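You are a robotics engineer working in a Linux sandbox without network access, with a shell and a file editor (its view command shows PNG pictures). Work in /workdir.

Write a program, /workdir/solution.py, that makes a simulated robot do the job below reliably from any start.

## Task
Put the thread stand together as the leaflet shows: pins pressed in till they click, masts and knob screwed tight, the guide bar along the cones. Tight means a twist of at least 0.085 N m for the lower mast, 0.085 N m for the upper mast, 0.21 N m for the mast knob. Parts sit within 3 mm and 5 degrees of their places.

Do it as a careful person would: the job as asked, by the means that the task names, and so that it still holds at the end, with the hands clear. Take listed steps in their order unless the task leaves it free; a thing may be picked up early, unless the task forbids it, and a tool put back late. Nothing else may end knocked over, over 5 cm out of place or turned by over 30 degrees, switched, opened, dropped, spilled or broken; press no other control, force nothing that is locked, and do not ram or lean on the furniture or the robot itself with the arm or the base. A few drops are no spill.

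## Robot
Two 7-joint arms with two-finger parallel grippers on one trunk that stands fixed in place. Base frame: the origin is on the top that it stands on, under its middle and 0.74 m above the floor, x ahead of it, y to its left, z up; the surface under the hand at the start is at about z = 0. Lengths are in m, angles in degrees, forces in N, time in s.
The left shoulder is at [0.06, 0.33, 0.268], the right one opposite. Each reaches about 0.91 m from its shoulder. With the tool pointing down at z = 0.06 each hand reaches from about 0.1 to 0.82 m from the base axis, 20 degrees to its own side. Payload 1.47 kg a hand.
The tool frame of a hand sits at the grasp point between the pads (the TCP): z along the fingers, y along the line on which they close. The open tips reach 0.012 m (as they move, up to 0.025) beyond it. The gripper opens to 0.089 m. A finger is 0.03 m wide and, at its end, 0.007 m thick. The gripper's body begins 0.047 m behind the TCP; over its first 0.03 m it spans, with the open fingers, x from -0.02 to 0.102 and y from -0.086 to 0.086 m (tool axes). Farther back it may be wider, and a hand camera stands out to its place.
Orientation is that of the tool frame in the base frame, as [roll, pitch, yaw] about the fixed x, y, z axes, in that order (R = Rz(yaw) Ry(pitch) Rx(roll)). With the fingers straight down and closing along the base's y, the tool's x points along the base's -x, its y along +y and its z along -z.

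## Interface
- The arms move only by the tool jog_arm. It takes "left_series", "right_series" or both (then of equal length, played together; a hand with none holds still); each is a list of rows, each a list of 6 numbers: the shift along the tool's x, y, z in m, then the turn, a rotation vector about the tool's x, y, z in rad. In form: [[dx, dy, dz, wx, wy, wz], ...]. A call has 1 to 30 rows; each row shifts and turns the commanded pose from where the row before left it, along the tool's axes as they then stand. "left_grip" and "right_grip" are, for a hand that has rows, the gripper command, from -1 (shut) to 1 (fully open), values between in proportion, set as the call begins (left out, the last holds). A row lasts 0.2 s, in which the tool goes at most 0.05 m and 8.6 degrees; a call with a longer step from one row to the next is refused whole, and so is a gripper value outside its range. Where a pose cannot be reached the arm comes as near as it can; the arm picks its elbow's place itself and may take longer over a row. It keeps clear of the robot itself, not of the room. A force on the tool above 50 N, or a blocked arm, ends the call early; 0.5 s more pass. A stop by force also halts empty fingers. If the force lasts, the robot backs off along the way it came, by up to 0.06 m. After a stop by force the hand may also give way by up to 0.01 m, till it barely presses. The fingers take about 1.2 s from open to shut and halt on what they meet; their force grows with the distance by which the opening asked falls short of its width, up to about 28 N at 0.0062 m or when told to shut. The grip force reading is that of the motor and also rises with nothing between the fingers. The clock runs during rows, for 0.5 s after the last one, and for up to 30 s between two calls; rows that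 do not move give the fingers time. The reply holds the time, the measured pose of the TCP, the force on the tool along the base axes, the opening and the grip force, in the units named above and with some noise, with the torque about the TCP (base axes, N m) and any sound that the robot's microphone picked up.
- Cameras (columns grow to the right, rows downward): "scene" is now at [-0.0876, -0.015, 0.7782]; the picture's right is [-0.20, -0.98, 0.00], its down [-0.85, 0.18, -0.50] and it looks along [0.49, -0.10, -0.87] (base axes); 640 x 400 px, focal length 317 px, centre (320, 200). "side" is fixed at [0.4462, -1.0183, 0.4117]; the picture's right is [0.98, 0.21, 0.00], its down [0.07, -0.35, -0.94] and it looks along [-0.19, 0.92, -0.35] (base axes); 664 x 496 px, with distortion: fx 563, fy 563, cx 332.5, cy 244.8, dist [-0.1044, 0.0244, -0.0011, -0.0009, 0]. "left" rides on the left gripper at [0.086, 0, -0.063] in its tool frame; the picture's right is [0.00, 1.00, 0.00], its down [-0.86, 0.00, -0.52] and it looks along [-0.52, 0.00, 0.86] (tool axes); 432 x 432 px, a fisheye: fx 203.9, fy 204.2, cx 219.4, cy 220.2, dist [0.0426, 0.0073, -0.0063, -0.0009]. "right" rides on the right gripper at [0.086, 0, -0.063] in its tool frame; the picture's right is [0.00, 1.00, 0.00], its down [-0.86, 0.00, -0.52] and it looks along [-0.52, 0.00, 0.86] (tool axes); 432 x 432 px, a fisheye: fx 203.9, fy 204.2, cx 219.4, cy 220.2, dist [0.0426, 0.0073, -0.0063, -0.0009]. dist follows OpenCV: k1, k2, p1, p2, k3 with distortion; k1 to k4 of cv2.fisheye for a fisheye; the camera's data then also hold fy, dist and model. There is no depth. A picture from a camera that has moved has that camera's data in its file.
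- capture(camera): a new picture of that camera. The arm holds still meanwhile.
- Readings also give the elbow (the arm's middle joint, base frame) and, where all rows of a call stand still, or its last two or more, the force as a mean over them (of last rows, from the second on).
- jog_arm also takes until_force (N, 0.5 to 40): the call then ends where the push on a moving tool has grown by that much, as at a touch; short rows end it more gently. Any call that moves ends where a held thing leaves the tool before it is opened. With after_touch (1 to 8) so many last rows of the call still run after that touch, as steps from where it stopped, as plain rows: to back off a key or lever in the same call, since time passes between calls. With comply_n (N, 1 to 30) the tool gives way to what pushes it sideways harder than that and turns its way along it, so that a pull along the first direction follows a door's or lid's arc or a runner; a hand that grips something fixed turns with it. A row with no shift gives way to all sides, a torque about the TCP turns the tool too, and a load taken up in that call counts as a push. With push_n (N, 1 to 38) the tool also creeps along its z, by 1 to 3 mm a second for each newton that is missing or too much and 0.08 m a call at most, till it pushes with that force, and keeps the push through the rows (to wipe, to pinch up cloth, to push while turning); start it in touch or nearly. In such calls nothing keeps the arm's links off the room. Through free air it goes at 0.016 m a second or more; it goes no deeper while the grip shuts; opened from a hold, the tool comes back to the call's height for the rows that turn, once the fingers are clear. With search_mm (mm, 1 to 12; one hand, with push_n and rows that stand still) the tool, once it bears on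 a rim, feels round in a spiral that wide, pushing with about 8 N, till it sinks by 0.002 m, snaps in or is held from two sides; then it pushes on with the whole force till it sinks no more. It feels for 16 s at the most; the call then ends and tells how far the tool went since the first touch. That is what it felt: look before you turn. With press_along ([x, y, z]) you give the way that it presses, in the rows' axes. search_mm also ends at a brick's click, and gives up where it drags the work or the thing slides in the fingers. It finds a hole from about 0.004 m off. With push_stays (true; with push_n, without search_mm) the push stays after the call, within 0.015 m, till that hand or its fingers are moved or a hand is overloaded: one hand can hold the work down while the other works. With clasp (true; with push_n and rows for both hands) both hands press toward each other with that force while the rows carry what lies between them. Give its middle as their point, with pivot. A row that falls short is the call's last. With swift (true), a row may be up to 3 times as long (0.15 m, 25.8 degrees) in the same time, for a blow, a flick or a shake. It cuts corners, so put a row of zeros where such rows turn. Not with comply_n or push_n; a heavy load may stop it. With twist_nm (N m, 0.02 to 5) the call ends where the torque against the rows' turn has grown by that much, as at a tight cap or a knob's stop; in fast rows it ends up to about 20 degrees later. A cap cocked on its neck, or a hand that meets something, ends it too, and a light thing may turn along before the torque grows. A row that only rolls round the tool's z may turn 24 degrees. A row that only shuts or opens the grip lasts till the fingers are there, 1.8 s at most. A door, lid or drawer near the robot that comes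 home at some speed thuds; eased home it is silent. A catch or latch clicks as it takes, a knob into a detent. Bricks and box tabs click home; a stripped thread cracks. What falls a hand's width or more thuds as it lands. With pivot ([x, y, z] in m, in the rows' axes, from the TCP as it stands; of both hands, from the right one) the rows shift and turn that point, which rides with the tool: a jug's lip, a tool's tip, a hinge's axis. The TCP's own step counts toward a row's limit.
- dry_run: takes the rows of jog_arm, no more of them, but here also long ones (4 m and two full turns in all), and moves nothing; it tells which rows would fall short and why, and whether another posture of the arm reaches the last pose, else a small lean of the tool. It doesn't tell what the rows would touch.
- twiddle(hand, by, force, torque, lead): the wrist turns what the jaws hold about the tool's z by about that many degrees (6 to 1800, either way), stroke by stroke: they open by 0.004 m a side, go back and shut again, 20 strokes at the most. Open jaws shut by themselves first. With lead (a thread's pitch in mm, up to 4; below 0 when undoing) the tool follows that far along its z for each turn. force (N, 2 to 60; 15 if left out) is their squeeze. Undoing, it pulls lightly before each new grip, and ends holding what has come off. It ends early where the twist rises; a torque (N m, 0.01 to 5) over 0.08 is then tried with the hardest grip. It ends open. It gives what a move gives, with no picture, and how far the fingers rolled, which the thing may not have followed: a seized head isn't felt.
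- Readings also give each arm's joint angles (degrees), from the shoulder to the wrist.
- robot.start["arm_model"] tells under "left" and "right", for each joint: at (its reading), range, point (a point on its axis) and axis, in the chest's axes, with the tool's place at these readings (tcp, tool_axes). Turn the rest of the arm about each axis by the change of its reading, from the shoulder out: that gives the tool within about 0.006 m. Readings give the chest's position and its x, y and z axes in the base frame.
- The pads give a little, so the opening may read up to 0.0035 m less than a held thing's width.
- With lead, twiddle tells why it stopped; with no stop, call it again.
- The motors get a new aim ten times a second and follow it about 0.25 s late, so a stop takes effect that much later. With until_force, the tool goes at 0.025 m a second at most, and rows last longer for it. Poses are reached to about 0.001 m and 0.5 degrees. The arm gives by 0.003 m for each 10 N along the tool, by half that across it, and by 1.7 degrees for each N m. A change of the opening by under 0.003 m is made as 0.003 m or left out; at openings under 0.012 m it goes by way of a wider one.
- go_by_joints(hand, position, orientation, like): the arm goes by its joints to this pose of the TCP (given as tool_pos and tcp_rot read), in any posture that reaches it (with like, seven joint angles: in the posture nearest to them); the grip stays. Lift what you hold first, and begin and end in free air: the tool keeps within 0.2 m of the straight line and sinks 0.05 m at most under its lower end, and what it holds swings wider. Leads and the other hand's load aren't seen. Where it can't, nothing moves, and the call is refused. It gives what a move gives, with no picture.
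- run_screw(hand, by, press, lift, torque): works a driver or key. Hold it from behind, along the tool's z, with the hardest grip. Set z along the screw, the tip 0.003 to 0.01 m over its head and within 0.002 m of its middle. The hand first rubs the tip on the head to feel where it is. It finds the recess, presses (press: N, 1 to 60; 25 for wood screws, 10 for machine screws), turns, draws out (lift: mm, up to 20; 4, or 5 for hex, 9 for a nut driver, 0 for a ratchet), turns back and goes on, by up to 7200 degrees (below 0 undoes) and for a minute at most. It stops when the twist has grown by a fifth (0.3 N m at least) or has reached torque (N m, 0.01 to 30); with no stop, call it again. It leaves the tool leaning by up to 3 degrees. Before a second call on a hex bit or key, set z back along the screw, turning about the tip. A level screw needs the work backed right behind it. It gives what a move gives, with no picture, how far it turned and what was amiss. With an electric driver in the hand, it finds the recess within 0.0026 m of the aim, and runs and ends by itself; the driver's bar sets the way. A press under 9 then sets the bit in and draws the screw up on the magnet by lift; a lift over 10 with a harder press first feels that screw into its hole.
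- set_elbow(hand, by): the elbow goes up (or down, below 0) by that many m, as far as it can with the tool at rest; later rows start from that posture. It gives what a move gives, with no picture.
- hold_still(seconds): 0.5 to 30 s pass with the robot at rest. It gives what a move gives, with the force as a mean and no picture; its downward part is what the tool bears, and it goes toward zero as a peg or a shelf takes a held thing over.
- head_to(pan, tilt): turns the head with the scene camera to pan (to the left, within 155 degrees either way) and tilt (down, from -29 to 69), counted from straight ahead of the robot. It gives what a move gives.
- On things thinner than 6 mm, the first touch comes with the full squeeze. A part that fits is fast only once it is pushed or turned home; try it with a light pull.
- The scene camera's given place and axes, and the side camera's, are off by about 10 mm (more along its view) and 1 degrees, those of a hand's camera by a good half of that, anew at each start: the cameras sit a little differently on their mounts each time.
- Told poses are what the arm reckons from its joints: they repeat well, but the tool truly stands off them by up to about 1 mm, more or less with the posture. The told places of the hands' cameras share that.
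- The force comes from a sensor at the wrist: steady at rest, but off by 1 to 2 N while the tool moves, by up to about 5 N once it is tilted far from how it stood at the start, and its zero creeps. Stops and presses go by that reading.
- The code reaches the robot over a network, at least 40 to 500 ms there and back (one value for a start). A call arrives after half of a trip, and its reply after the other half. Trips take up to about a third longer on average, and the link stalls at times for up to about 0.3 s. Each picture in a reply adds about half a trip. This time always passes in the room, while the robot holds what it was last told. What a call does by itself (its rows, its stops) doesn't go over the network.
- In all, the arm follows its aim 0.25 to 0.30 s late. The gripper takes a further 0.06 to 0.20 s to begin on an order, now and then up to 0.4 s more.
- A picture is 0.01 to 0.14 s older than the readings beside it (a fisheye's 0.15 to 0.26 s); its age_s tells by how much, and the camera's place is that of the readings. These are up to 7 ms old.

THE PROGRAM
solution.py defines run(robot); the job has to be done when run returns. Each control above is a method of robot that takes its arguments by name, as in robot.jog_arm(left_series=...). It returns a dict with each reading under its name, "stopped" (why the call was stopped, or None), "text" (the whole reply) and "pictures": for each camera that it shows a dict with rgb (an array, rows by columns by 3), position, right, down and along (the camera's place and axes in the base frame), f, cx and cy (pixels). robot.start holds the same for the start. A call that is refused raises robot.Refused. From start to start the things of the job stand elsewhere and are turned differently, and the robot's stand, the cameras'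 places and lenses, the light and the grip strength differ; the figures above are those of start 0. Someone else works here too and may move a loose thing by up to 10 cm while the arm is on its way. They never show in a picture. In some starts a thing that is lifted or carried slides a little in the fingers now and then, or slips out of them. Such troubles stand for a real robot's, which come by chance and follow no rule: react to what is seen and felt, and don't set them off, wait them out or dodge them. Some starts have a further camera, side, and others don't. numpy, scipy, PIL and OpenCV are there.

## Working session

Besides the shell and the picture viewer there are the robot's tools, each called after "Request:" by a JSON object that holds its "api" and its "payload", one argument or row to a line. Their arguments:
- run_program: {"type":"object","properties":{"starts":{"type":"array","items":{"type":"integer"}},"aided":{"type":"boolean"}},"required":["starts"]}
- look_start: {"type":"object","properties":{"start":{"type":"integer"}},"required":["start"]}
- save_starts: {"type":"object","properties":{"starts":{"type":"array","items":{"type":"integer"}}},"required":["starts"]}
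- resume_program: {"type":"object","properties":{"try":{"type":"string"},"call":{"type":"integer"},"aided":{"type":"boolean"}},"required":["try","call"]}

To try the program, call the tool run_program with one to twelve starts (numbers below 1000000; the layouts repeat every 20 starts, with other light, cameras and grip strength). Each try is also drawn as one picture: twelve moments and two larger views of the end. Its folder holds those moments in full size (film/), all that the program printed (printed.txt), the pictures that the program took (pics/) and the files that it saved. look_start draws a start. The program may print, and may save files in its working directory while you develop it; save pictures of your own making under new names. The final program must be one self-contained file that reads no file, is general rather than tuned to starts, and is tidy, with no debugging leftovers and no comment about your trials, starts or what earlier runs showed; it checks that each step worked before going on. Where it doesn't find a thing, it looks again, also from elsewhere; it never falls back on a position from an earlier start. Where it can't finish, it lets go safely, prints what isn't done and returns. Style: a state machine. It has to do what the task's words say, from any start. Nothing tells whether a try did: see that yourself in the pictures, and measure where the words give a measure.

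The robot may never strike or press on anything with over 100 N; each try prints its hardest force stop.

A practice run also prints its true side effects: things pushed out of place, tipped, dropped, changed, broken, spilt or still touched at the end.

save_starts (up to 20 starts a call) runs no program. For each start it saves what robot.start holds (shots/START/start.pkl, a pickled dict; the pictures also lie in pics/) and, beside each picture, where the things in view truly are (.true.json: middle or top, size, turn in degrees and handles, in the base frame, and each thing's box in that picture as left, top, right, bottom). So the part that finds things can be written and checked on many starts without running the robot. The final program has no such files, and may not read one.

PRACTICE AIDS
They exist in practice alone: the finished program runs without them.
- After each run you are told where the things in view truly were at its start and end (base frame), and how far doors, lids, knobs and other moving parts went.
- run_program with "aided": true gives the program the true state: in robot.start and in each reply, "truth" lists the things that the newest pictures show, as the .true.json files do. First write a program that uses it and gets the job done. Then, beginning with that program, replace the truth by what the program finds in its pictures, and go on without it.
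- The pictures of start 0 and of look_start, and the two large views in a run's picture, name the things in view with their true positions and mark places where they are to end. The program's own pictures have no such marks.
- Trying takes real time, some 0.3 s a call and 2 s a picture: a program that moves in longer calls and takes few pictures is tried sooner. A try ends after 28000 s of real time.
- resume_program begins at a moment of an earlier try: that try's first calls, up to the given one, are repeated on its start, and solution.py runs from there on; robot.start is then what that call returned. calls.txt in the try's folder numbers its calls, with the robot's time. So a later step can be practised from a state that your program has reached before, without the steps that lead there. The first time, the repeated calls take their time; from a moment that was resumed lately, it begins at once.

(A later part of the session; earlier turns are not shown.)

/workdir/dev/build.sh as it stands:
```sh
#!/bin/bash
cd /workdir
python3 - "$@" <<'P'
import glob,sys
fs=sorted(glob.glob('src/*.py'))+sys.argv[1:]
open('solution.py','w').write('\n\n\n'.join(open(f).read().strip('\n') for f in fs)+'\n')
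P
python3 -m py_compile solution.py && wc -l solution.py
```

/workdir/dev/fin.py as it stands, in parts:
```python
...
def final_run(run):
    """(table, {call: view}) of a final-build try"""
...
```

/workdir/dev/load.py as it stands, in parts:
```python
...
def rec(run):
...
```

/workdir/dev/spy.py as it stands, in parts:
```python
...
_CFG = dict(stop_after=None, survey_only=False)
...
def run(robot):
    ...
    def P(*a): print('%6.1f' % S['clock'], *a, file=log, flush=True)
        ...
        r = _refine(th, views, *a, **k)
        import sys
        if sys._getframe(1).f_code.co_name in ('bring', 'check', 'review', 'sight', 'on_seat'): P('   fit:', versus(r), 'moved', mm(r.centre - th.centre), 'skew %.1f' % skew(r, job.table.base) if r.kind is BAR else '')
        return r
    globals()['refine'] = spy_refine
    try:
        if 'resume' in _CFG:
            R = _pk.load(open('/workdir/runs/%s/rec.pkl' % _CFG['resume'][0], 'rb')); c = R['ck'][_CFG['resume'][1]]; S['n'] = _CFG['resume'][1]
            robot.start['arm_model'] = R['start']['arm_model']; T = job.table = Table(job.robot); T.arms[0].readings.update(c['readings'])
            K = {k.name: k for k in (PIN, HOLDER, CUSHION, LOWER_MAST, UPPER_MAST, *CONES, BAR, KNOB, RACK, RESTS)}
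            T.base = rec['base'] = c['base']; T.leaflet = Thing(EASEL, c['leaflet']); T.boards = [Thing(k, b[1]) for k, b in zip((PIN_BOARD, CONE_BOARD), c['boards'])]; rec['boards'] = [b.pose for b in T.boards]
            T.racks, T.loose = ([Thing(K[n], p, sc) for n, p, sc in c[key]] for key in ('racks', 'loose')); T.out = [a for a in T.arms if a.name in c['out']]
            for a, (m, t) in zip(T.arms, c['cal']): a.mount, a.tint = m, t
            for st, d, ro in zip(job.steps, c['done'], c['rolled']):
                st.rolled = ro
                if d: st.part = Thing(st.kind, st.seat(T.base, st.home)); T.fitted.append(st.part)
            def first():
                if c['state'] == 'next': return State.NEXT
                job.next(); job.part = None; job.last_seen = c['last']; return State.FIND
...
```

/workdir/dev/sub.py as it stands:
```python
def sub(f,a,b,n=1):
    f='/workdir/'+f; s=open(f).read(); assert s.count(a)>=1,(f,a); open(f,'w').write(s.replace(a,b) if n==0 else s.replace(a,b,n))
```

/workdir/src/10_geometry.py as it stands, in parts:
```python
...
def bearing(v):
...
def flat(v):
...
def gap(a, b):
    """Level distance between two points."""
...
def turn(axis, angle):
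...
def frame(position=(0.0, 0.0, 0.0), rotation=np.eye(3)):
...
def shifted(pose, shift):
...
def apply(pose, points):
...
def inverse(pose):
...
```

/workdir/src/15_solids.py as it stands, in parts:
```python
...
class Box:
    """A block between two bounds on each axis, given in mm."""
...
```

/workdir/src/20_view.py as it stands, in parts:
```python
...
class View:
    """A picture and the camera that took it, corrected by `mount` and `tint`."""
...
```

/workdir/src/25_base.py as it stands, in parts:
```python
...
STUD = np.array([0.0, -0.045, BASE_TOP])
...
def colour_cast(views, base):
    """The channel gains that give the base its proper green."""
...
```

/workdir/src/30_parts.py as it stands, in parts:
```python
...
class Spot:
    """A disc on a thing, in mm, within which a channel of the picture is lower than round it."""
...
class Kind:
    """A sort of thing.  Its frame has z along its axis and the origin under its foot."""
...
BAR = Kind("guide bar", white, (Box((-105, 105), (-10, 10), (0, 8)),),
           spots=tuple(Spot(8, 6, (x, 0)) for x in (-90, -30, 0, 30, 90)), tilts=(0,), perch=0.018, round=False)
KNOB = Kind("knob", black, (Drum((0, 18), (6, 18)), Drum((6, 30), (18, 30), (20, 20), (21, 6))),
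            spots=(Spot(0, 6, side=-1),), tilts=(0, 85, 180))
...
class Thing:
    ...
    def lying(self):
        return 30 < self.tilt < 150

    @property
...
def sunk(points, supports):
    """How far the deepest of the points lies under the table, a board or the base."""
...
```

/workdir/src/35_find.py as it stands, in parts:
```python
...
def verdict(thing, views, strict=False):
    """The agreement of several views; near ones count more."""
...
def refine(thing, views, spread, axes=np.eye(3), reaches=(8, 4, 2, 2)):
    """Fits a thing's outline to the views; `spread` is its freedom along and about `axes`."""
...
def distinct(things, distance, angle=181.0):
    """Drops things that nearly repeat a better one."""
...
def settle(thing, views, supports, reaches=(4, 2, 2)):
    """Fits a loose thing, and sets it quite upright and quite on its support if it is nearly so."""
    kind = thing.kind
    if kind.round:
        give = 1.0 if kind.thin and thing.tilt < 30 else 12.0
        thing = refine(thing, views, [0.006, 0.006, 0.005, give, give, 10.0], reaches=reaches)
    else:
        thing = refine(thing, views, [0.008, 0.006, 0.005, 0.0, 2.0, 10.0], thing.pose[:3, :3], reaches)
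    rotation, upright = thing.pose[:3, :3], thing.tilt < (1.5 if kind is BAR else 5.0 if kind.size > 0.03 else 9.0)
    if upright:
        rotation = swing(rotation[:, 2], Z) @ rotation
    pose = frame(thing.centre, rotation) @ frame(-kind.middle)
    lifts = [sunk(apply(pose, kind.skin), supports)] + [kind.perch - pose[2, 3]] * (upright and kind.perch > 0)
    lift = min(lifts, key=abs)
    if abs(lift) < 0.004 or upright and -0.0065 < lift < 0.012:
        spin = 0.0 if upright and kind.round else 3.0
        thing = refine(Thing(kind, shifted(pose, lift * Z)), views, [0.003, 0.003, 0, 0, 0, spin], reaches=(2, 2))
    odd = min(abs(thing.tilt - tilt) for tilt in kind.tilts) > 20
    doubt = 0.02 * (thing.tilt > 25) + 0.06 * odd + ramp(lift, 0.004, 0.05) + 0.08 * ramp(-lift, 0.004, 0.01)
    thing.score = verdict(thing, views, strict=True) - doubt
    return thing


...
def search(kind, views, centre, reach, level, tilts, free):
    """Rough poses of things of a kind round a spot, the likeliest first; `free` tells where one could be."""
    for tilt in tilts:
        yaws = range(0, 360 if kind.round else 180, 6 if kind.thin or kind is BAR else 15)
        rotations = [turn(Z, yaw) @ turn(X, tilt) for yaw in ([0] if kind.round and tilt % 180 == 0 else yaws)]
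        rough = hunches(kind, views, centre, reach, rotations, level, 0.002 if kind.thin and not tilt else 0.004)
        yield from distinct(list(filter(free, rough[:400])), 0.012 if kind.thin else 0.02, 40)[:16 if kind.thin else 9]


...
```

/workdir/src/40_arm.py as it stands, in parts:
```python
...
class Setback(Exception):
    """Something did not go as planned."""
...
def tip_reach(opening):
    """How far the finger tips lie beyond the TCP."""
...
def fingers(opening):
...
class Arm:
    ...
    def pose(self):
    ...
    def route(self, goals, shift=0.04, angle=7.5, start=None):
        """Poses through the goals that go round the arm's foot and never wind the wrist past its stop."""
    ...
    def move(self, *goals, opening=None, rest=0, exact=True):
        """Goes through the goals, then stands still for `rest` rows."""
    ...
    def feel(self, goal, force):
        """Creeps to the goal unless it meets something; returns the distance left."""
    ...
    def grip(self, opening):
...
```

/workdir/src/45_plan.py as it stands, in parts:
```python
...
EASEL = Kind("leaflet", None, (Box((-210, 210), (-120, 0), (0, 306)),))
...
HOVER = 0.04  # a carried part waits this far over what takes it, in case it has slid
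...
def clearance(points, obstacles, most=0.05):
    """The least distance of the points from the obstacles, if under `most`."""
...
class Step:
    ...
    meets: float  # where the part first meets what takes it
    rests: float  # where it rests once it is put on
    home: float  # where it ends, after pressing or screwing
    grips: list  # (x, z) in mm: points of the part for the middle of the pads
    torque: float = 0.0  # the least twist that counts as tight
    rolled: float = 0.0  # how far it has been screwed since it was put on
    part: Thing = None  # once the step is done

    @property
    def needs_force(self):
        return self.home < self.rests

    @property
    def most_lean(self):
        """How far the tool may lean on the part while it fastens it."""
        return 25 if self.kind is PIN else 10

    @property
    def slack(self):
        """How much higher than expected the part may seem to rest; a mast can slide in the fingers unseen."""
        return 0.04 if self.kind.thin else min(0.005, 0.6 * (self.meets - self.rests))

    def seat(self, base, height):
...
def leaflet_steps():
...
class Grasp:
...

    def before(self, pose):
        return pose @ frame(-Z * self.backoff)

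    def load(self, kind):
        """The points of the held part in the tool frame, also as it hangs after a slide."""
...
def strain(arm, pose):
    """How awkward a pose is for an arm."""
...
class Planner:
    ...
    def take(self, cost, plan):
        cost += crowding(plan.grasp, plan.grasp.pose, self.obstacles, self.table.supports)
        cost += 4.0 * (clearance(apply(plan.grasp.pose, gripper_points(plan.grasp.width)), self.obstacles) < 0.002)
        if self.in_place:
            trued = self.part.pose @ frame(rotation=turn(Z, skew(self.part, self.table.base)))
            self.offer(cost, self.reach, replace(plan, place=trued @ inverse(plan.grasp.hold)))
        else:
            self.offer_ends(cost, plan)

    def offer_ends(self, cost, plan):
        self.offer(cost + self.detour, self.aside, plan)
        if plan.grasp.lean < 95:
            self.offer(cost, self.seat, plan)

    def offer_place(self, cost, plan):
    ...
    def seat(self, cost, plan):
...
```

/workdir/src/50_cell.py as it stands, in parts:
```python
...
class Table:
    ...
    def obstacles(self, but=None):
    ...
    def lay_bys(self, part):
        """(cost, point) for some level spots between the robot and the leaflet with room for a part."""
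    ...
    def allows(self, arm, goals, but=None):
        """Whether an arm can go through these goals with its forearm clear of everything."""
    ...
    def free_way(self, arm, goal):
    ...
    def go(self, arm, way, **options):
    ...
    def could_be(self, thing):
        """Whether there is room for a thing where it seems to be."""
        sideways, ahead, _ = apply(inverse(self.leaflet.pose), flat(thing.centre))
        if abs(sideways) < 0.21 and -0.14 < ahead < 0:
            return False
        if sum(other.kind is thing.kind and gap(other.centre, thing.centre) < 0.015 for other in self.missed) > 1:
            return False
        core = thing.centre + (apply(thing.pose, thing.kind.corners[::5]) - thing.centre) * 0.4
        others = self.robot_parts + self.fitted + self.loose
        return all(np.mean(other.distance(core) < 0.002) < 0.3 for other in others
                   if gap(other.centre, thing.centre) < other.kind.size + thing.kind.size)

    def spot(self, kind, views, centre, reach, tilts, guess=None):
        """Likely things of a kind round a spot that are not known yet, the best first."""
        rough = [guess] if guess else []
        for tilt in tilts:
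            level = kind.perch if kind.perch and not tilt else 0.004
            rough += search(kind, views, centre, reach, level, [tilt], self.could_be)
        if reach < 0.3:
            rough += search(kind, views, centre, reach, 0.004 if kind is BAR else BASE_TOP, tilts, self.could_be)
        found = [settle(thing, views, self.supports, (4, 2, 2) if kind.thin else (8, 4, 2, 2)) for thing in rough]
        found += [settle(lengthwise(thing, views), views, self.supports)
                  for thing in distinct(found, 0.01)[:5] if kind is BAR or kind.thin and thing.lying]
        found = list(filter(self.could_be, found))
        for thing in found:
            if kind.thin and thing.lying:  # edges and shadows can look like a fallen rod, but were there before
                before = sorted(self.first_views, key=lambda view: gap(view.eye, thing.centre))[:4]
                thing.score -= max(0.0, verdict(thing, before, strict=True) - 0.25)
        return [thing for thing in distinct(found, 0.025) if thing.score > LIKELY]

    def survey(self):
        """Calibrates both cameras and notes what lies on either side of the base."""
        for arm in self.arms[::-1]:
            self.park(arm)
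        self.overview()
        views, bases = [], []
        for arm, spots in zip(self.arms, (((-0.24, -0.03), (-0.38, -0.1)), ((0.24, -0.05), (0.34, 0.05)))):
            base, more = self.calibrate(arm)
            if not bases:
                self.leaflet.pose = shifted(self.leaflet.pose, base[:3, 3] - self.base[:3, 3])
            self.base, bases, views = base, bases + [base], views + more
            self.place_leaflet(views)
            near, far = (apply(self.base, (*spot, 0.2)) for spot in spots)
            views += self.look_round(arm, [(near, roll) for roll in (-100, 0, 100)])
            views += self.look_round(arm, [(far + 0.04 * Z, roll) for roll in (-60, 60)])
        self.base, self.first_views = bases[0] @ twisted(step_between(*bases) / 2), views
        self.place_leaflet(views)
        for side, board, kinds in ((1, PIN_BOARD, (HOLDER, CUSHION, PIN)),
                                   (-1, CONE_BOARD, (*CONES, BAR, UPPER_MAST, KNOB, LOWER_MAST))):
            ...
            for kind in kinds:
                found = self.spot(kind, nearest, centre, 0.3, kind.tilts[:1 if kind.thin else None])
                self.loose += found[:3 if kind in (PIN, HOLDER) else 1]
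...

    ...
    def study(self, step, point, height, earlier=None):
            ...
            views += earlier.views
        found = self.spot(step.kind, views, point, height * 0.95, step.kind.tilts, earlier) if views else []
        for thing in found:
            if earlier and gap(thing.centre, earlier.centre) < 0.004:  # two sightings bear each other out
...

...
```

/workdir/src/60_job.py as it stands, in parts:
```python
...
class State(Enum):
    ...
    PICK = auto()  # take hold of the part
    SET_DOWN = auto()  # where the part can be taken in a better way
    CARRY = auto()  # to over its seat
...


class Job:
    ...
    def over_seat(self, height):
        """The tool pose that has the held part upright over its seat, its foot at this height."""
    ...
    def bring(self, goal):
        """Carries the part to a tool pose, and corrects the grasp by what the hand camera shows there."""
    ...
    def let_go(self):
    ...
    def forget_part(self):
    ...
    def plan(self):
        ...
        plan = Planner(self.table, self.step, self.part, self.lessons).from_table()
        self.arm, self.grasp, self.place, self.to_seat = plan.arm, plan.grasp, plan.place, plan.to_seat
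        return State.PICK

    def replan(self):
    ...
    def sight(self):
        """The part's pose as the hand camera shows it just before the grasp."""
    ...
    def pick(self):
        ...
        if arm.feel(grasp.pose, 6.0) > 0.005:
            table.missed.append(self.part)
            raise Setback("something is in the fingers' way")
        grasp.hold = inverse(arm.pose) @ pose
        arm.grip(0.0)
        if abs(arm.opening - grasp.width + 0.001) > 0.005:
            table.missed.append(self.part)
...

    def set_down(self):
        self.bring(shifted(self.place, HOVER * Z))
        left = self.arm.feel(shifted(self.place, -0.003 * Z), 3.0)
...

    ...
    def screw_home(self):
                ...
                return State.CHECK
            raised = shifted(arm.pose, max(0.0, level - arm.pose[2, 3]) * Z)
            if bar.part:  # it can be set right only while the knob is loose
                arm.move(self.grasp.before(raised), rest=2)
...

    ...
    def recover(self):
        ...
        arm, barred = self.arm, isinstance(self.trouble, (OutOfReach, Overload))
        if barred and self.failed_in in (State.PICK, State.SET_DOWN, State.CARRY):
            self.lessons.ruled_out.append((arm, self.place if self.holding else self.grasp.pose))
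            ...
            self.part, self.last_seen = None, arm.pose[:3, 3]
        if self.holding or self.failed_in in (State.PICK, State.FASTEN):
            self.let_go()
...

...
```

```bash
cd /workdir && cat > /tmp/t.py <<'E'
exec(open('dev/sub.py').read())
sub('src/30_parts.py','''           spots=tuple(Spot(8, 6, (x, 0)) for x in (-90, -30, 0, 30, 90)), tilts=(0,), perch=0.018, round=False)
''','''           spots=tuple(Spot(8, 6, (x, 0)) for x in (-90, -30, 0, 30, 90)), tilts=(0, 10, 28), perch=0.018, round=False)
BAR_ON_EDGE = Kind("guide bar", white, (Box((-105, 105), (-4, 4), (0, 20)),), tilts=(0, 8), round=False)
''')
sub('src/30_parts.py','''        return 30 < self.tilt < 150
''','''        return self.kind.round and 30 < self.tilt < 150
''')
sub('src/35_find.py','''        thing = refine(thing, views, [0.008, 0.006, 0.005, 0.0, 2.0, 10.0], thing.pose[:3, :3], reaches)
    rotation, upright = thing.pose[:3, :3], thing.tilt < (1.5 if kind is BAR else 5.0 if kind.size > 0.03 else 9.0)
''','''        spread = [0.008, 0.006, 0.005, 0.0, 2.0, 10.0] if thing.tilt < 2 else [0.008, 0.006, 0.01, 3.0, 8.0, 10.0]
        thing = refine(thing, views, spread, thing.pose[:3, :3], reaches)
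    rotation, upright = thing.pose[:3, :3], thing.tilt < (1.5 if not kind.round else 5.0 if kind.size > 0.03 else 9.0)
''')
sub('src/35_find.py','''        yaws = range(0, 360 if kind.round else 180, 6 if kind.thin or kind is BAR else 15)
        rotations = [turn(Z, yaw) @ turn(X, tilt) for yaw in ([0] if kind.round and tilt % 180 == 0 else yaws)]
''','''        yaws = range(0, 360 if tilt else 180, 6 if kind.thin or not kind.round else 15)
        rotations = [turn(Z, yaw) @ turn(Y, tilt) for yaw in ([0] if kind.round and tilt % 180 == 0 else yaws)]
''')
sub('src/50_cell.py','''for thing in distinct(found, 0.01)[:5] if kind is BAR or kind.thin and thing.lying]''','''for thing in distinct(found, 0.01)[:5] if not kind.round or kind.thin and thing.lying]''')
sub('src/50_cell.py','''kind.tilts[:1 if kind.thin else None])''','''kind.tilts[:1 if kind.thin or kind.perch else None])''')
sub('src/50_cell.py','''        found = self.spot(step.kind, views, point, height * 0.95, step.kind.tilts, earlier) if views else []
''','''        kinds = (BAR, BAR_ON_EDGE) if step.kind is BAR else (step.kind,)
        found = [thing for kind in kinds if views
                 for thing in self.spot(kind, views, point, height * 0.95, kind.tilts, earlier)]
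''')
sub('src/50_cell.py','''        rough = [guess] if guess else []
''','''        rough = [guess] if guess and guess.kind is kind else []
''')
sub('src/45_plan.py','''    def before(self, pose):
''','''    @property
    def firm(self):
        """Whether the part can be pushed on without swinging in the fingers."""
        return self.lean < 95 and gap(inverse(self.hold)[:3, 3], 0 * Z) < 0.055

    def before(self, pose):
''')
sub('src/45_plan.py','''        if plan.grasp.lean < 95:
''','''        if plan.grasp.firm:
''')
sub('src/45_plan.py','''        else:
            self.offer_ends(cost, plan)
''','''        elif self.part.kind is BAR_ON_EDGE:
            pushed = shifted(plan.grasp.pose, 0.011 * Z) @ frame(0.02 * Y)
            self.offer_place(cost, replace(plan, place=pushed, to_seat=False))
        else:
            self.offer_ends(cost, plan)
''')
sub('src/60_job.py','''    SET_DOWN = auto()''','''    TIP_OVER = auto()  # lay the bar flat that stands on its edge
    SET_DOWN = auto()''')
sub('src/60_job.py','''plan.arm, plan.grasp, plan.place, plan.to_seat
        return State.PICK
''','''plan.arm, plan.grasp, plan.place, plan.to_seat
        return State.TIP_OVER if self.part.kind is BAR_ON_EDGE else State.PICK
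''')
sub('src/60_job.py','''    def set_down(self):
''','''    def tip_over(self):
        table, arm, grasp = self.table, self.arm, self.grasp
        table.go(arm, table.free_way(arm, grasp.before(grasp.pose)), opening=grasp.opening)
        tips = apply(inverse(grasp.hold), tip_reach(grasp.opening) * Z)
        astride = shifted(self.sight() @ inverse(grasp.hold), (0.013 - tips[2]) * Z)
        arm.feel(astride, 4.0)
        arm.feel(astride @ frame(0.02 * Y), 6.0)
        self.let_go()
        self.forget_part()
        self.part = None
        self.lessons.setbacks += 1
        return State.FIND

    def set_down(self):
''')
sub('src/60_job.py','''self.failed_in in (State.PICK, State.SET_DOWN, State.CARRY):''','''self.failed_in in (State.PICK, State.TIP_OVER, State.SET_DOWN, State.CARRY):''')
sub('src/60_job.py','''        if self.holding or self.failed_in in (State.PICK, State.FASTEN):''','''        if self.holding or self.failed_in in (State.PICK, State.TIP_OVER, State.FASTEN):''')
sub('src/60_job.py','''            raised = shifted(arm.pose, max(0.0, level - arm.pose[2, 3]) * Z)
''','''            if rolled < 90 and not tight:  # the wrist has no room to turn
                break
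            raised = shifted(arm.pose, max(0.0, level - arm.pose[2, 3]) * Z)
''')
E
python /tmp/t.py; grep -n "PLAN guide" runs/032_start40/log.txt; T=$(grep "PLAN guide" runs/032_start40/log.txt | head -1 | awk '{print $1}'); python dev/plans.py 032_start40 $T 3
cat > /tmp/c.py <<'E'
exec(open('/workdir/dev/fin.py').read())
tb,V,T=final_run('038_start120')
S=leaflet_steps()
for s in S[:12]: tb.fitted.append(Thing(s.kind,s.seat(tb.base,s.home)))
R=pickle.load(open('/workdir/runs/032_start40/rec.pkl','rb')); tb.leaflet=Thing(EASEL,R['leaflet'])
c=[c for c in R['ck'].values() if sum(c['done'])==12][0]
cal=[]
for side in ('right','left'):
    mine=[v for v in V.values() if v.cam==side]; cal.append((inverse(mine[0].told)@mine[0].pose,colour_cast(mine[:4],tb.base)))
c=dict(c,cal=cal,base=tb.base,readings={},out=['right'],state='next')
pickle.dump(dict(start=R['start'],ck={401:c,423:dict(c,state='find',last=apply(tb.base,STUD),loose=[l for l in c['loose'] if l[0]!='guide bar'])}),open('/workdir/runs/038_start120/rec.pkl','wb'))
K=[k for k in sorted(V) if 425<k<480]; ims=[]
for i in range(0,15,3):
    vs=[V[k] for k in K[i:i+3]]; p=flat(np.mean([v.tool[:3,3] for v in vs],axis=0))
    for kind in (BAR,BAR_ON_EDGE):
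        t0=time.time(); F=tb.spot(kind,vs,p,.247,kind.tilts)
        print(K[i],p,kind is BAR_ON_EDGE,[(np.round(x.centre*1000),round(x.tilt),round(bearing(x.pose[:3,0])),round(x.score,2)) for x in F],round(time.time()-t0,1))
E
python /tmp/c.py
```

```text
341: 919.4 PLAN guide bar call 316
part guide bar [ 0.16 -0.36  0.02] top bearing 76 tilt 0 base [ 0.25 -0.08] 83
seat    5.3 ok 1 right lean  35 slant 35->35 roll  -64->  34 strain 1.8->0.5 crowd 0.2->0.0 at [ 0.3  -0.05]
seat    5.6 ok 1 right lean  35 slant 35->35 roll  116->  41 strain 2.5->0.2 crowd 0.2->0.0 at [ 0.29 -0.12]
seat    6.0 ok 1 right lean  50 slant 50->50 roll  105->  38 strain 2.6->0.3 crowd 0.1->0.1 at [ 0.3 -0.1]
427 [ 0.25 -0.08  0.  ] False [] 20.8
427 [ 0.25 -0.08  0.  ] True [(array([320.,  55.,  38.]), 11, -104, np.float64(0.78)), (array([329.,  89.,  35.]), 9, -105, np.float64(0.71)), (array([313.,  27.,  41.]), 10, -104, np.float64(0.67)), (array([336., 117.,  27.]), 2, 75, np.float64(0.63)), (array([ 461., -189.,   13.]), 2, -93, np.float64(0.58)), (array([307.,   3.,  43.]), 10, 76, np.float64(0.57)), (array([472., -32.,  17.]), 0, 86, np.float64(0.56)), (array([ 464., -159.,   11.]), 2, 87, np.float64(0.54)), (array([466., -93.,  21.]), 3, -92, np.float64(0.54)), (array([ 454., -268.,   17.]), 4, 85, np.float64(0.5))] 4.0
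436 [ 0.3  -0.08  0.  ] False [] 21.3
436 [ 0.3  -0.08  0.  ] True [(array([320.,  55.,  37.]), 6, -105, np.float64(0.78)), (array([327.,  81.,  35.]), 5, -105, np.float64(0.7)), (array([314.,  31.,  40.]), 6, 75, np.float64(0.68)), (array([334., 107.,  32.]), 4, 75, np.float64(0.64)), (array([ 461., -207.,   11.]), 2, 86, np.float64(0.63)), (array([ 459., -234.,   10.]), 2, -93, np.float64(0.61)), (array([ 463., -176.,   11.]), 2, 86, np.float64(0.58)), (array([307.,   5.,  42.]), 6, 76, np.float64(0.57)), (array([ 465., -151.,   11.]), 2, 86, np.float64(0.52)), (array([ 457., -270.,   10.]), 0, 87, np.float64(0.51)), (array([296., -40.,  46.]), 5, -104, np.float64(0.36))] 4.0
445 [ 0.3  -0.08  0.  ] False [(array([ 455., -253.,   46.]), 24, -85, np.float64(0.33))] 21.1
445 [ 0.3  -0.08  0.  ] True [(array([320.,  55.,  38.]), 6, 75, np.float64(0.78)), (array([327.,  81.,  35.]), 5, -105, np.float64(0.68)), (array([ 460., -218.,   11.]), 3, -94, np.float64(0.66)), (array([ 462., -183.,   12.]), 2, -93, np.float64(0.61)), (array([335., 109.,  32.]), 4, 75, np.float64(0.61)), (array([ 457., -269.,   10.]), 0, 87, np.float64(0.54)), (array([ 463., -149.,   15.]), 2, 87, np.float64(0.54)), (array([ 452., -310.,   18.]), 4, 85, np.float64(0.52))] 3.8
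454 [ 0.4 -0.1  0. ] False [] 21.2
454 [ 0.4 -0.1  0. ] True [(array([ 461., -212.,   10.]), 0, 86, np.float64(0.75)), (array([ 463., -173.,   10.]), 0, 86, np.float64(0.68)), (array([ 456., -286.,   10.]), 0, 87, np.float64(0.63)), (array([318.,  53.,  37.]), 5, -105, np.float64(0.61)), (array([317.,  27.,  48.]), 5, 75, np.float64(0.44)), (array([305.,   2.,  43.]), 6, 76, np.float64(0.38)), (array([333., 100.,  37.]), 0, 73, np.float64(0.38))] 4.4
463 [ 0.16 -0.05  0.  ] False [] 20.5
463 [ 0.16 -0.05  0.  ] True [(array([321.,  55.,  29.]), 7, 75, np.float64(0.78)), (array([329.,  84.,  27.]), 5, 76, np.float64(0.67)), (array([338., 121.,  27.]), 2, 76, np.float64(0.5)), (array([309.,   0.,  30.]), 0, 78, np.float64(0.45)), (array([300., -30.,  37.]), 2, 77, np.float64(0.39)), (array([348., 156.,  25.]), 1, 77, np.float64(0.35))] 4.5
```

```bash
cd /workdir && cat > /tmp/t.py <<'E'
exec(open('dev/sub.py').read())
sub('src/35_find.py','''        spread = [0.008, 0.006, 0.005, 0.0, 2.0, 10.0] if thing.tilt < 2 else [0.008, 0.006, 0.01, 3.0, 8.0, 10.0]
        thing = refine(thing, views, spread, thing.pose[:3, :3], reaches)
''','''        roll, pitch = (0.0, 2.0) if thing.tilt < 9 else (3.0, 8.0)
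        thing = refine(thing, views, [0.008, 0.006, 0.005, roll, pitch, 10.0], thing.pose[:3, :3], reaches)
''')
sub('src/35_find.py','''upright and -0.0065 < lift < 0.012:''','''upright and -0.0065 < lift < 0.012 or kind is BAR_ON_EDGE:''')
sub('src/30_parts.py','''    @property
    def colour(self):
        return grey''','''    @property
    def fallen(self):
        """Whether it is a long thing that lies as it only would after a fall."""
        return self.kind.thin and self.lying or self.kind is BAR and self.tilt > 5 or self.kind is BAR_ON_EDGE

    @property
    def colour(self):
        return grey''')
sub('src/50_cell.py','''            if kind.thin and thing.lying:  # edges and shadows can look like a fallen rod, but were there before''','''            if thing.fallen:  # edges and shadows can look like that too, but were there before''')
E
python /tmp/t.py; sed -i 's/range(0,15,3)/range(0,12,3)/; s/for kind in (BAR,BAR_ON_EDGE)/for kind in (BAR_ON_EDGE,)/' /tmp/c.py; python /tmp/c.py
cat > dev/cfg.py <<'E'
_CFG.update(limit=2600, resume=('038_start120',423), stop_after='knob')
E
python - <<'E'
s=open('/workdir/dev/spy.py').read()
s=s.replace("            def first():\n","            T.first_views = [View(*a) for a in R.get('first', [])]\n            for v, cl in zip(T.first_views, R.get('clears', [])): v.clear = cl\n            job.reviewed = True\n            def first():\n")
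open('/workdir/dev/spy.py','w').write(s)
exec(open('/workdir/dev/fin.py').read())
tb,V,T=final_run('038_start120')
R=pickle.load(open('/workdir/runs/038_start120/rec.pkl','rb')); cal=dict(zip(('right','left'),R['ck'][401]['cal']))
R['first']=[(dict(rgb=v.raw,position=v.told[:3,3],right=v.told[:3,0],down=v.told[:3,1],along=v.told[:3,2],f=v.focal[0],fy=v.focal[1],cx=v.middle[0],cy=v.middle[1],dist=v.fisheye,model='fisheye'),*cal[v.cam]) for v in tb.first_views]
R['clears']=[v.clear for v in tb.first_views]
pickle.dump(R,open('/workdir/runs/038_start120/rec.pkl','wb'))
E
sed -i "s/robot.start\['arm_model'\] = R\['start'\]\['arm_model'\]; T = job.table/robot.start.setdefault('arm_model', R['start']['arm_model']); T = job.table/" dev/spy.py; dev/build.sh dev/spy.py
```

```text
427 [ 0.25 -0.08  0.  ] True [(array([320.,  56.,  29.]), 5, 76, np.float64(0.77)), (array([313.,  26.,  31.]), 3, 76, np.float64(0.65)), (array([330.,  94.,  30.]), 0, 75, np.float64(0.64)), (array([306.,  -3.,  32.]), 2, 76, np.float64(0.54)), (array([341., 133.,  41.]), 6, -105, np.float64(0.52)), (array([467., -28.,  27.]), 10, -89, np.float64(0.45)), (array([ 466., -139.,   10.]), 0, 87, np.float64(0.45)), (array([ 463., -175.,   10.]), 0, 86, np.float64(0.41)), (array([ 467., -114.,   10.]), 0, 86, np.float64(0.4)), (array([ 451., -266.,   24.]), 8, 83, np.float64(0.39))] 5.1
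436 [ 0.3  -0.08  0.  ] True [(array([319.,  57.,  29.]), 6, 75, np.float64(0.72)), (array([312.,  31.,  31.]), 6, 75, np.float64(0.59)), (array([328.,  85.,  35.]), 3, -106, np.float64(0.56)), (array([ 459., -195.,   20.]), 5, -92, np.float64(0.54)), (array([306.,   6.,  34.]), 6, 76, np.float64(0.49)), (array([ 465., -143.,   10.]), 0, 86, np.float64(0.47)), (array([ 457., -270.,   10.]), 0, 87, np.float64(0.45)), (array([ 464., -170.,   10.]), 0, 86, np.float64(0.42))] 5.3
445 [ 0.3  -0.08  0.  ] True [(array([319.,  56.,  30.]), 6, 76, np.float64(0.74)), (array([329.,  91.,  27.]), 4, 75, np.float64(0.6)), (array([ 462., -197.,   10.]), 0, 86, np.float64(0.58)), (array([ 465., -147.,   10.]), 0, 86, np.float64(0.47)), (array([ 450., -312.,   24.]), 8, 84, np.float64(0.46)), (array([ 457., -269.,   10.]), 0, 87, np.float64(0.46))] 4.9
454 [ 0.4 -0.1  0. ] True [(array([ 456., -286.,   10.]), 0, 87, np.float64(0.6)), (array([320.,  55.,  29.]), 6, 76, np.float64(0.57)), (array([ 461., -212.,   10.]), 0, 86, np.float64(0.55)), (array([ 463., -174.,   15.]), 3, 86, np.float64(0.44)), (array([306.,   2.,  35.]), 7, 76, np.float64(0.43)), (array([332.,  95.,  39.]), 5, -110, np.float64(0.38))] 5.4
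2185 solution.py
```

Request:
{"api": "resume_program", "payload": {
  "try": "038_start120",
  "call": 423,
  "aided": true
}}

```text
start 120: the program ran to its end; ended at 1971 s after 283 calls; force stops 0; side effects: none; picture: runs/039_start120/film.png
truly, at the start (base frame, m): thread stand base middle [0.253, -0.08, 0.017], turned -97.0 degrees; cone holder middle [0.216, 0.298, 0.026], turned 168.0 degrees; quilting thread cone middle [0.348, -0.398, 0.058], turned 82.0 degrees; cone holder middle [0.311, 0.224, 0.026], turned -171.0 degrees; quilting thread cone middle [0.428, -0.514, 0.022], turned 87.0 degrees; cone holder middle [0.389, 0.052, 0.023], turned -25.0 degrees; quilting thread cone middle [0.424, -0.206, 0.022], turned -34.0 degrees; stand pincushion middle [0.254, 0.099, 0.027], turned -133.0 degrees; guide bar middle [0.166, -0.361, 0.022], turned -97.0 degrees; cone pin middle [0.387, 0.242, 0.053], turned -97.0 degrees; cone pin middle [0.379, 0.177, 0.053], turned -97.0 degrees; cone pin middle [0.371, 0.113, 0.053], turned -97.0 degrees; lower mast middle [0.245, -0.285, 0.067], turned -97.0 degrees; upper mast middle [0.225, -0.454, 0.06], turned -97.0 degrees; mast knob middle [0.233, -0.339, 0.019], turned 171.0 degrees; thread stand leaflet middle [0.56, -0.139, 0.133], turned -94.0 degrees
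truly, at the end (base frame, m): thread stand base middle [0.253, -0.079, 0.017], turned -97.0 degrees; cone holder middle [0.209, -0.16, 0.041], turned 135.0 degrees; quilting thread cone middle [0.228, 0.008, 0.076], turned 162.0 degrees; cone holder middle [0.218, -0.075, 0.041], turned 125.0 degrees; quilting thread cone middle [0.219, -0.076, 0.076], turned 35.0 degrees; cone holder middle [0.229, 0.009, 0.041], turned -17.0 degrees; quilting thread cone middle [0.209, -0.159, 0.076], turned -90.0 degrees; stand pincushion middle [0.283, -0.165, 0.039], turned -147.0 degrees; guide bar middle [0.129, -0.378, 0.012], turned -150.0 degrees; cone pin middle [0.208, -0.16, 0.051], turned -147.0 degrees; cone pin middle [0.218, -0.075, 0.051], turned -133.0 degrees; cone pin middle [0.228, 0.009, 0.051], turned -121.0 degrees; lower mast middle [0.298, -0.085, 0.079], turned -61.0 degrees; upper mast middle [0.298, -0.085, 0.172], turned -7.0 degrees; mast knob middle [0.236, -0.345, 0.019], turned 173.0 degrees; cone board middle [0.253, -0.372, 0.011], turned -97.0 degrees
Setback with the guide bar: there is no way to take the guide bar
Setback with the guide bar: there is no way to take the guide bar
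Setback with the guide bar: there is no way to take the guide bar
Setback with the guide bar: there is no way to take the guide bar
Setback with the guide bar: there is no way to take the guide bar
Setback with the guide bar: there is no way to take the guide bar
Setback with the guide bar: there is no way to take the guide bar
Setback with the guide bar: there is no way to take the guide bar
Setback with the guide bar: there is no way to take the guide bar
Setback with the guide bar: there is no way to take the guide bar
Not done: guide bar, knob (there is no way to take the guide bar)
sim 1970 real 1590 cpu 388 rss 302 guide bar/plan: ay to take the guide bar; guide bar/plan: ay to take the guide bar; guide bar/plan: ay to take the guide bar; guide bar/plan: ay to take the guide bar; guide bar/plan: ay to take the guide bar; guide bar/plan: ay to take the guide bar; guide bar/plan: ay to take the guide bar; guide bar/plan: ay to take the guide bar
```

```bash
cd /workdir && grep -v "pic " runs/039_start120/log.txt | head -30 | cut -c1-200; python - <<'E'
import pickle
R=pickle.load(open('/workdir/runs/039_start120/rec.pkl','rb'))
print([ (t['centre'],t['tilt']) for p in R['pics'][:3] for t in p['truth'] if t['name']=='guide bar']); print(R['start']['clock'],R['start']['right_tool_pos'],R['start']['right_grip_width'],R['start'].get('stopped'))
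E
sed -n 415,426p runs/038_start120/calls.txt
```

```text
   0.0 NEXT  call 423
   0.0 FIND guide bar call 423
1302.3    fit: guide bar 0.13 at [298.1, -83.6, 211.3] tilt 1 ERR [169.1, 294.4, 199.3] truetilt 5 moved [0.4, 0.2, 2.3] skew 59.5
1414.3    fit: guide bar 0.15 at [297.7, -84.0, 207.4] tilt 0 ERR [168.7, 294.0, 195.4] truetilt 5 moved [-0.1, -0.2, -1.6] skew 17.5
1452.3    fit: guide bar 0.16 at [298.2, -84.1, 208.4] tilt 0 ERR [169.2, 293.9, 196.4] truetilt 5 moved [0.4, -0.3, -0.6] skew -11.3
1528.2   found guide bar 0.82 at [128.0, -376.1, 12.0] tilt 5 ERR [-1.0, 1.9, 0.0] truetilt 5
1528.2 PLAN guide bar call 486
1553.3    dry: right : row 8, 9, 10 (row 8: the arm would meet the robot's body; short by 0.036 m and 0.0 degrees; another posture of the arm re
1553.3    dry: right : row 8 (row 8: the arm would meet the robot's body; short by 0.036 m and 0.0 degrees; no clear posture reaches the last po
1553.3    dry: right : row 9, 10, 11 (row 9: the arm would meet the robot's body; short by 0.027 m and 0.0 degrees; another posture of the arm r
1553.3    dry: right : row 9 (row 9: the arm would meet the robot's body; short by 0.027 m and 0.0 degrees; no clear posture reaches the last po
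1553.3    dry: left : row 3, 4, 5, 6, 7, 8, 9, 10, 11, 12, 13, 14 (row 3: the arm would meet the other arm; short by 0.023 m and 2.0 degrees; an
1553.3    dry: left : row 3, 4, 5, 6, 7, 8, 9 (row 3: the arm would meet the other arm; short by 0.023 m and 2.0 degrees; no clear posture reach
1553.3   SETBACK there is no way to take the guide bar
1553.3 RECOVER guide bar call 494
1553.3 FIND guide bar call 494
1553.3    dry: left : row 2, 3, 4 (row 2: the arm would meet the robot's body; short by 0.065 m and 0.0 degrees; another posture of the arm reac
1553.3    dry: left : row 2, 3, 4 (row 2: the arm would meet the robot's body; short by 0.065 m and 0.0 degrees; another posture of the arm reac
1553.3    dry: left : row 2, 3, 4 (row 2: the arm would meet the robot's body; short by 0.065 m and 0.0 degrees; another posture of the arm reac
1560.5    GBJ [35.3, -33.6, 45.8, 110.4, 23.0, 94.4, 107.3] -> [-54.9, -35.0, -0.1, 131.5, 0.0, 83.6, 0.1]
1573.6   found guide bar 0.81 at [128.3, -376.3, 12.4] tilt 4 ERR [-0.7, 1.7, 0.4] truetilt 5
1573.6 PLAN guide bar call 508
1597.3    dry: right : row 7, 8, 9 (row 7: the arm would meet the robot's body; short by 0.036 m and 0.0 degrees; another posture of the arm rea
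1597.3    dry: right : row 7 (row 7: the arm would meet the robot's body; short by 0.036 m and 0.0 degrees; no clear posture reaches the last po
1597.3    dry: right : row 8, 9, 10 (row 8: the arm would meet the robot's body; short by 0.036 m and 0.0 degrees; another posture of the arm re
1597.3    dry: right : row 8 (row 8: the arm would meet the robot's body; short by 0.036 m and 0.0 degrees; no clear posture reaches the last po
1597.3    dry: right : row 6, 7 (row 6: the arm would meet the robot's body; short by 0.015 m and 0.0 degrees; another posture of the arm reache
1597.3    dry: right : row 9 (row 9: the arm would meet the robot's body; short by 0.015 m and 0.0 degrees; no clear posture reaches the last po
1597.3    dry: left : row 12, 13, 14, 15 (row 12: the arm would meet the other arm; short by 0.058 m and 13.0 degrees; no clear posture reaches 
1597.3    dry: left : row 16, 17, 18, 19, 20 (row 16: the arm would meet the robot's body; short by 0.026 m and 0.0 degrees; another posture of 
[([0.129, -0.378, 0.012], 5), ([0.129, -0.378, 0.012], 5), ([0.129, -0.378, 0.012], 5)]
1287.6 [0.2564, -0.5772, 0.1069] 0.038 None
415 1293.2 s jog_arm
416 1295.5 s jog_arm
417 1295.7 s capture
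418 1298.9 s jog_arm
419 1300.4 s jog_arm
420 1306.1 s jog_arm
421 1308.0 s jog_arm
422 1309.3 s jog_arm
423 1310.8 s jog_arm
424 1310.9 s capture
425 1311.2 s dry_run
426 1315.5 s jog_arm
```

```bash
cd /workdir; cat > /tmp/t.py <<'E'
exec(open('dev/sub.py').read())
sub('src/50_cell.py','''-0.14 < ahead < 0:''','''-0.14 < ahead < 0.02 * (thing.kind.colour is white):''')
E
python /tmp/t.py; cat > /tmp/c.py <<'E'
exec(open('/workdir/dev/fin.py').read())
tb,V,T=final_run('038_start120')
S=leaflet_steps()
for s in S[:12]: tb.fitted.append(Thing(s.kind,s.seat(tb.base,s.home)))
R=pickle.load(open('/workdir/runs/032_start40/rec.pkl','rb')); tb.leaflet=Thing(EASEL,R['leaflet'])
print(apply(inverse(tb.leaflet.pose),np.array([[.461,-.212,0],[.467,-.028,0],[.45,-.312,0]]))*1000)
K=[k for k in sorted(V) if 425<k<700]; ims=[]
for i in range(0,len(K)-2,3):
    vs=[V[k] for k in K[i:i+3]]; p=flat(np.mean([v.tool[:3,3] for v in vs],axis=0))
    F=tb.spot(BAR_ON_EDGE,vs,p,.247,BAR_ON_EDGE.tilts)
    print(K[i],p,[(np.round(x.centre*1000).tolist(),round(float(x.score),2)) for x in F[:1]+[x for x in F if gap(x.centre,np.array([.32,.056,0]))>.12]])
E
python /tmp/c.py
cat > dev/cfg_bardrop.py <<'E'
_N = dict(n=0)
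def _drop(job, P):
    if job.step.kind is not BAR or _N['n'] >= 3: return
    t, arm = job.table, job.arm; n = _N['n']; _N['n'] += 1
    rng = np.random.default_rng(int(abs(job.robot.start['left_tool_pos'][0]) * 1e4) + n)
    try:
        if n == 1:
            job.bring(job.over_seat(job.step.meets + HOVER))
            arm.move(shifted(job.over_seat(job.step.meets + .003), t.base[:3, 0] * rng.choice([-.015, .015])))
            arm.grip(job.grasp.opening)
        elif n == 2:
            way = t.way(arm, arm.pose, job.over_seat(job.step.meets + HOVER), arm.bulk, job.part)
            r = arm.route(way); k = int(len(r) * rng.uniform(.2, .8)); arm.move(*r[1:k + 1]); arm.move(*r[k + 1:], opening=job.grasp.opening, rest=4)
        else:
            done = False
            for cost, spot in t.lay_bys(job.part):
                for yaw in (0, 30, -30, 60, -60):
                    for sgn in (1, -1):
                        R = turn(Z, bearing(spot - arm.foot) + yaw + 90 * sgn) @ turn(X, -sgn * 78)
                        goal = frame(spot + .075 * Z, R) @ inverse(job.grasp.hold)
                        for flip in (0, 180):
                            goal = frame(spot + .075 * Z, R @ turn(Z, flip)) @ inverse(job.grasp.hold); pts = apply(goal, arm.bulk)
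                            if done or clearance(np.vstack([pts, pts + .05 * Z]), t.obstacles(job.part)) < .012 or sunk(pts, t.supports) > -.008 or strain(arm, goal) > 4: continue
                            way = t.way(arm, arm.pose, goal, arm.bulk, job.part)
                            if t.allows(arm, way, job.part):
                                arm.move(*way); arm.grip(.04); arm.move(shifted(goal @ frame(-.04 * Z), .02 * Z), exact=False); arm.move(shifted(goal, .2 * Z), exact=False); done = True
            P('EDGE DROP', done)
    except Setback as e: P('drop exc', e)
    P('DROPPED', n); job.lessons.setbacks = 0
_CFG.update(limit=2700, before={'carry': _drop})
E
cp dev/cfg_bardrop.py dev/cfg.py; dev/build.sh dev/spy.py
```

```text
[[ -79.02    0.17   -0.39]
 [ 104.98    5.33   -3.37]
 [-179.52    4.06   -2.63]]
427 [ 0.25 -0.08  0.  ] [([320.0, 56.0, 29.0], 0.77)]
436 [ 0.3  -0.08  0.  ] [([319.0, 57.0, 29.0], 0.72), ([264.0, -247.0, 18.0], 0.39)]
445 [ 0.3  -0.08  0.  ] [([319.0, 56.0, 30.0], 0.74)]
454 [ 0.4 -0.1  0. ] [([320.0, 55.0, 29.0], 0.57)]
463 [ 0.16 -0.05  0.  ] [([321.0, 55.0, 29.0], 0.76)]
472 [ 0.37 -0.34  0.  ] [([139.0, -90.0, 23.0], 0.53), ([139.0, -90.0, 23.0], 0.53), ([151.0, -114.0, 26.0], 0.52)]
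484 [0.43 0.15 0.  ] [([320.0, 57.0, 29.0], 0.71)]
493 [0.32 0.06 0.  ] [([321.0, 58.0, 31.0], 0.77)]
515 [ 0.26 -0.29  0.  ] []
524 [0.18 0.18 0.  ] [([322.0, 57.0, 38.0], 0.71)]
541 [0.46 0.4  0.  ] [([222.0, 623.0, 10.0], 0.58), ([222.0, 623.0, 10.0], 0.58), ([263.0, 659.0, 25.0], 0.51), ([295.0, 655.0, 25.0], 0.4), ([265.0, 601.0, 22.0], 0.37), ([354.0, 649.0, 24.0], 0.37)]
550 [0.38 0.15 0.  ] [([322.0, 56.0, 29.0], 0.77)]
561 [ 0.34 -0.59  0.  ] [([550.0, -356.0, 26.0], 0.5), ([550.0, -356.0, 26.0], 0.5), ([515.0, -352.0, 23.0], 0.43), ([576.0, -356.0, 24.0], 0.42), ([484.0, -345.0, 18.0], 0.38)]
570 [ 0.1  -0.56  0.  ] [([225.0, -493.0, 18.0], 0.51), ([225.0, -493.0, 18.0], 0.51), ([261.0, -497.0, 18.0], 0.46), ([186.0, -489.0, 18.0], 0.41), ([289.0, -501.0, 18.0], 0.41)]
581 [0.23 0.44 0.  ] [([141.0, 708.0, 22.0], 0.45), ([141.0, 708.0, 22.0], 0.45), ([21.0, 692.0, 10.0], 0.42), ([53.0, 674.0, 26.0], 0.4), ([175.0, 702.0, 24.0], 0.34)]
2185 solution.py
```

```bash
cd /workdir && cat > /tmp/t.py <<'E'
exec(open('dev/sub.py').read())
sub('src/35_find.py','''    thing.score = verdict(thing, views, strict=True) - doubt
''','''    doubt += 0.2 * (kind is BAR_ON_EDGE)  # without its holes in sight, it looks like any pale edge
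    thing.score = verdict(thing, views, strict=True) - doubt
''')
sub('src/60_job.py','''        self.let_go()
        self.forget_part()
        self.part = None
        self.lessons.setbacks += 1
        return State.FIND
''','''        table.missed.append(self.part)
        self.forget_part()
        self.part = None
        raise Setback("it stood on its edge and had to be tipped over")
''')
E
python /tmp/t.py; dev/build.sh dev/spy.py
```

```text
2185 solution.py
```

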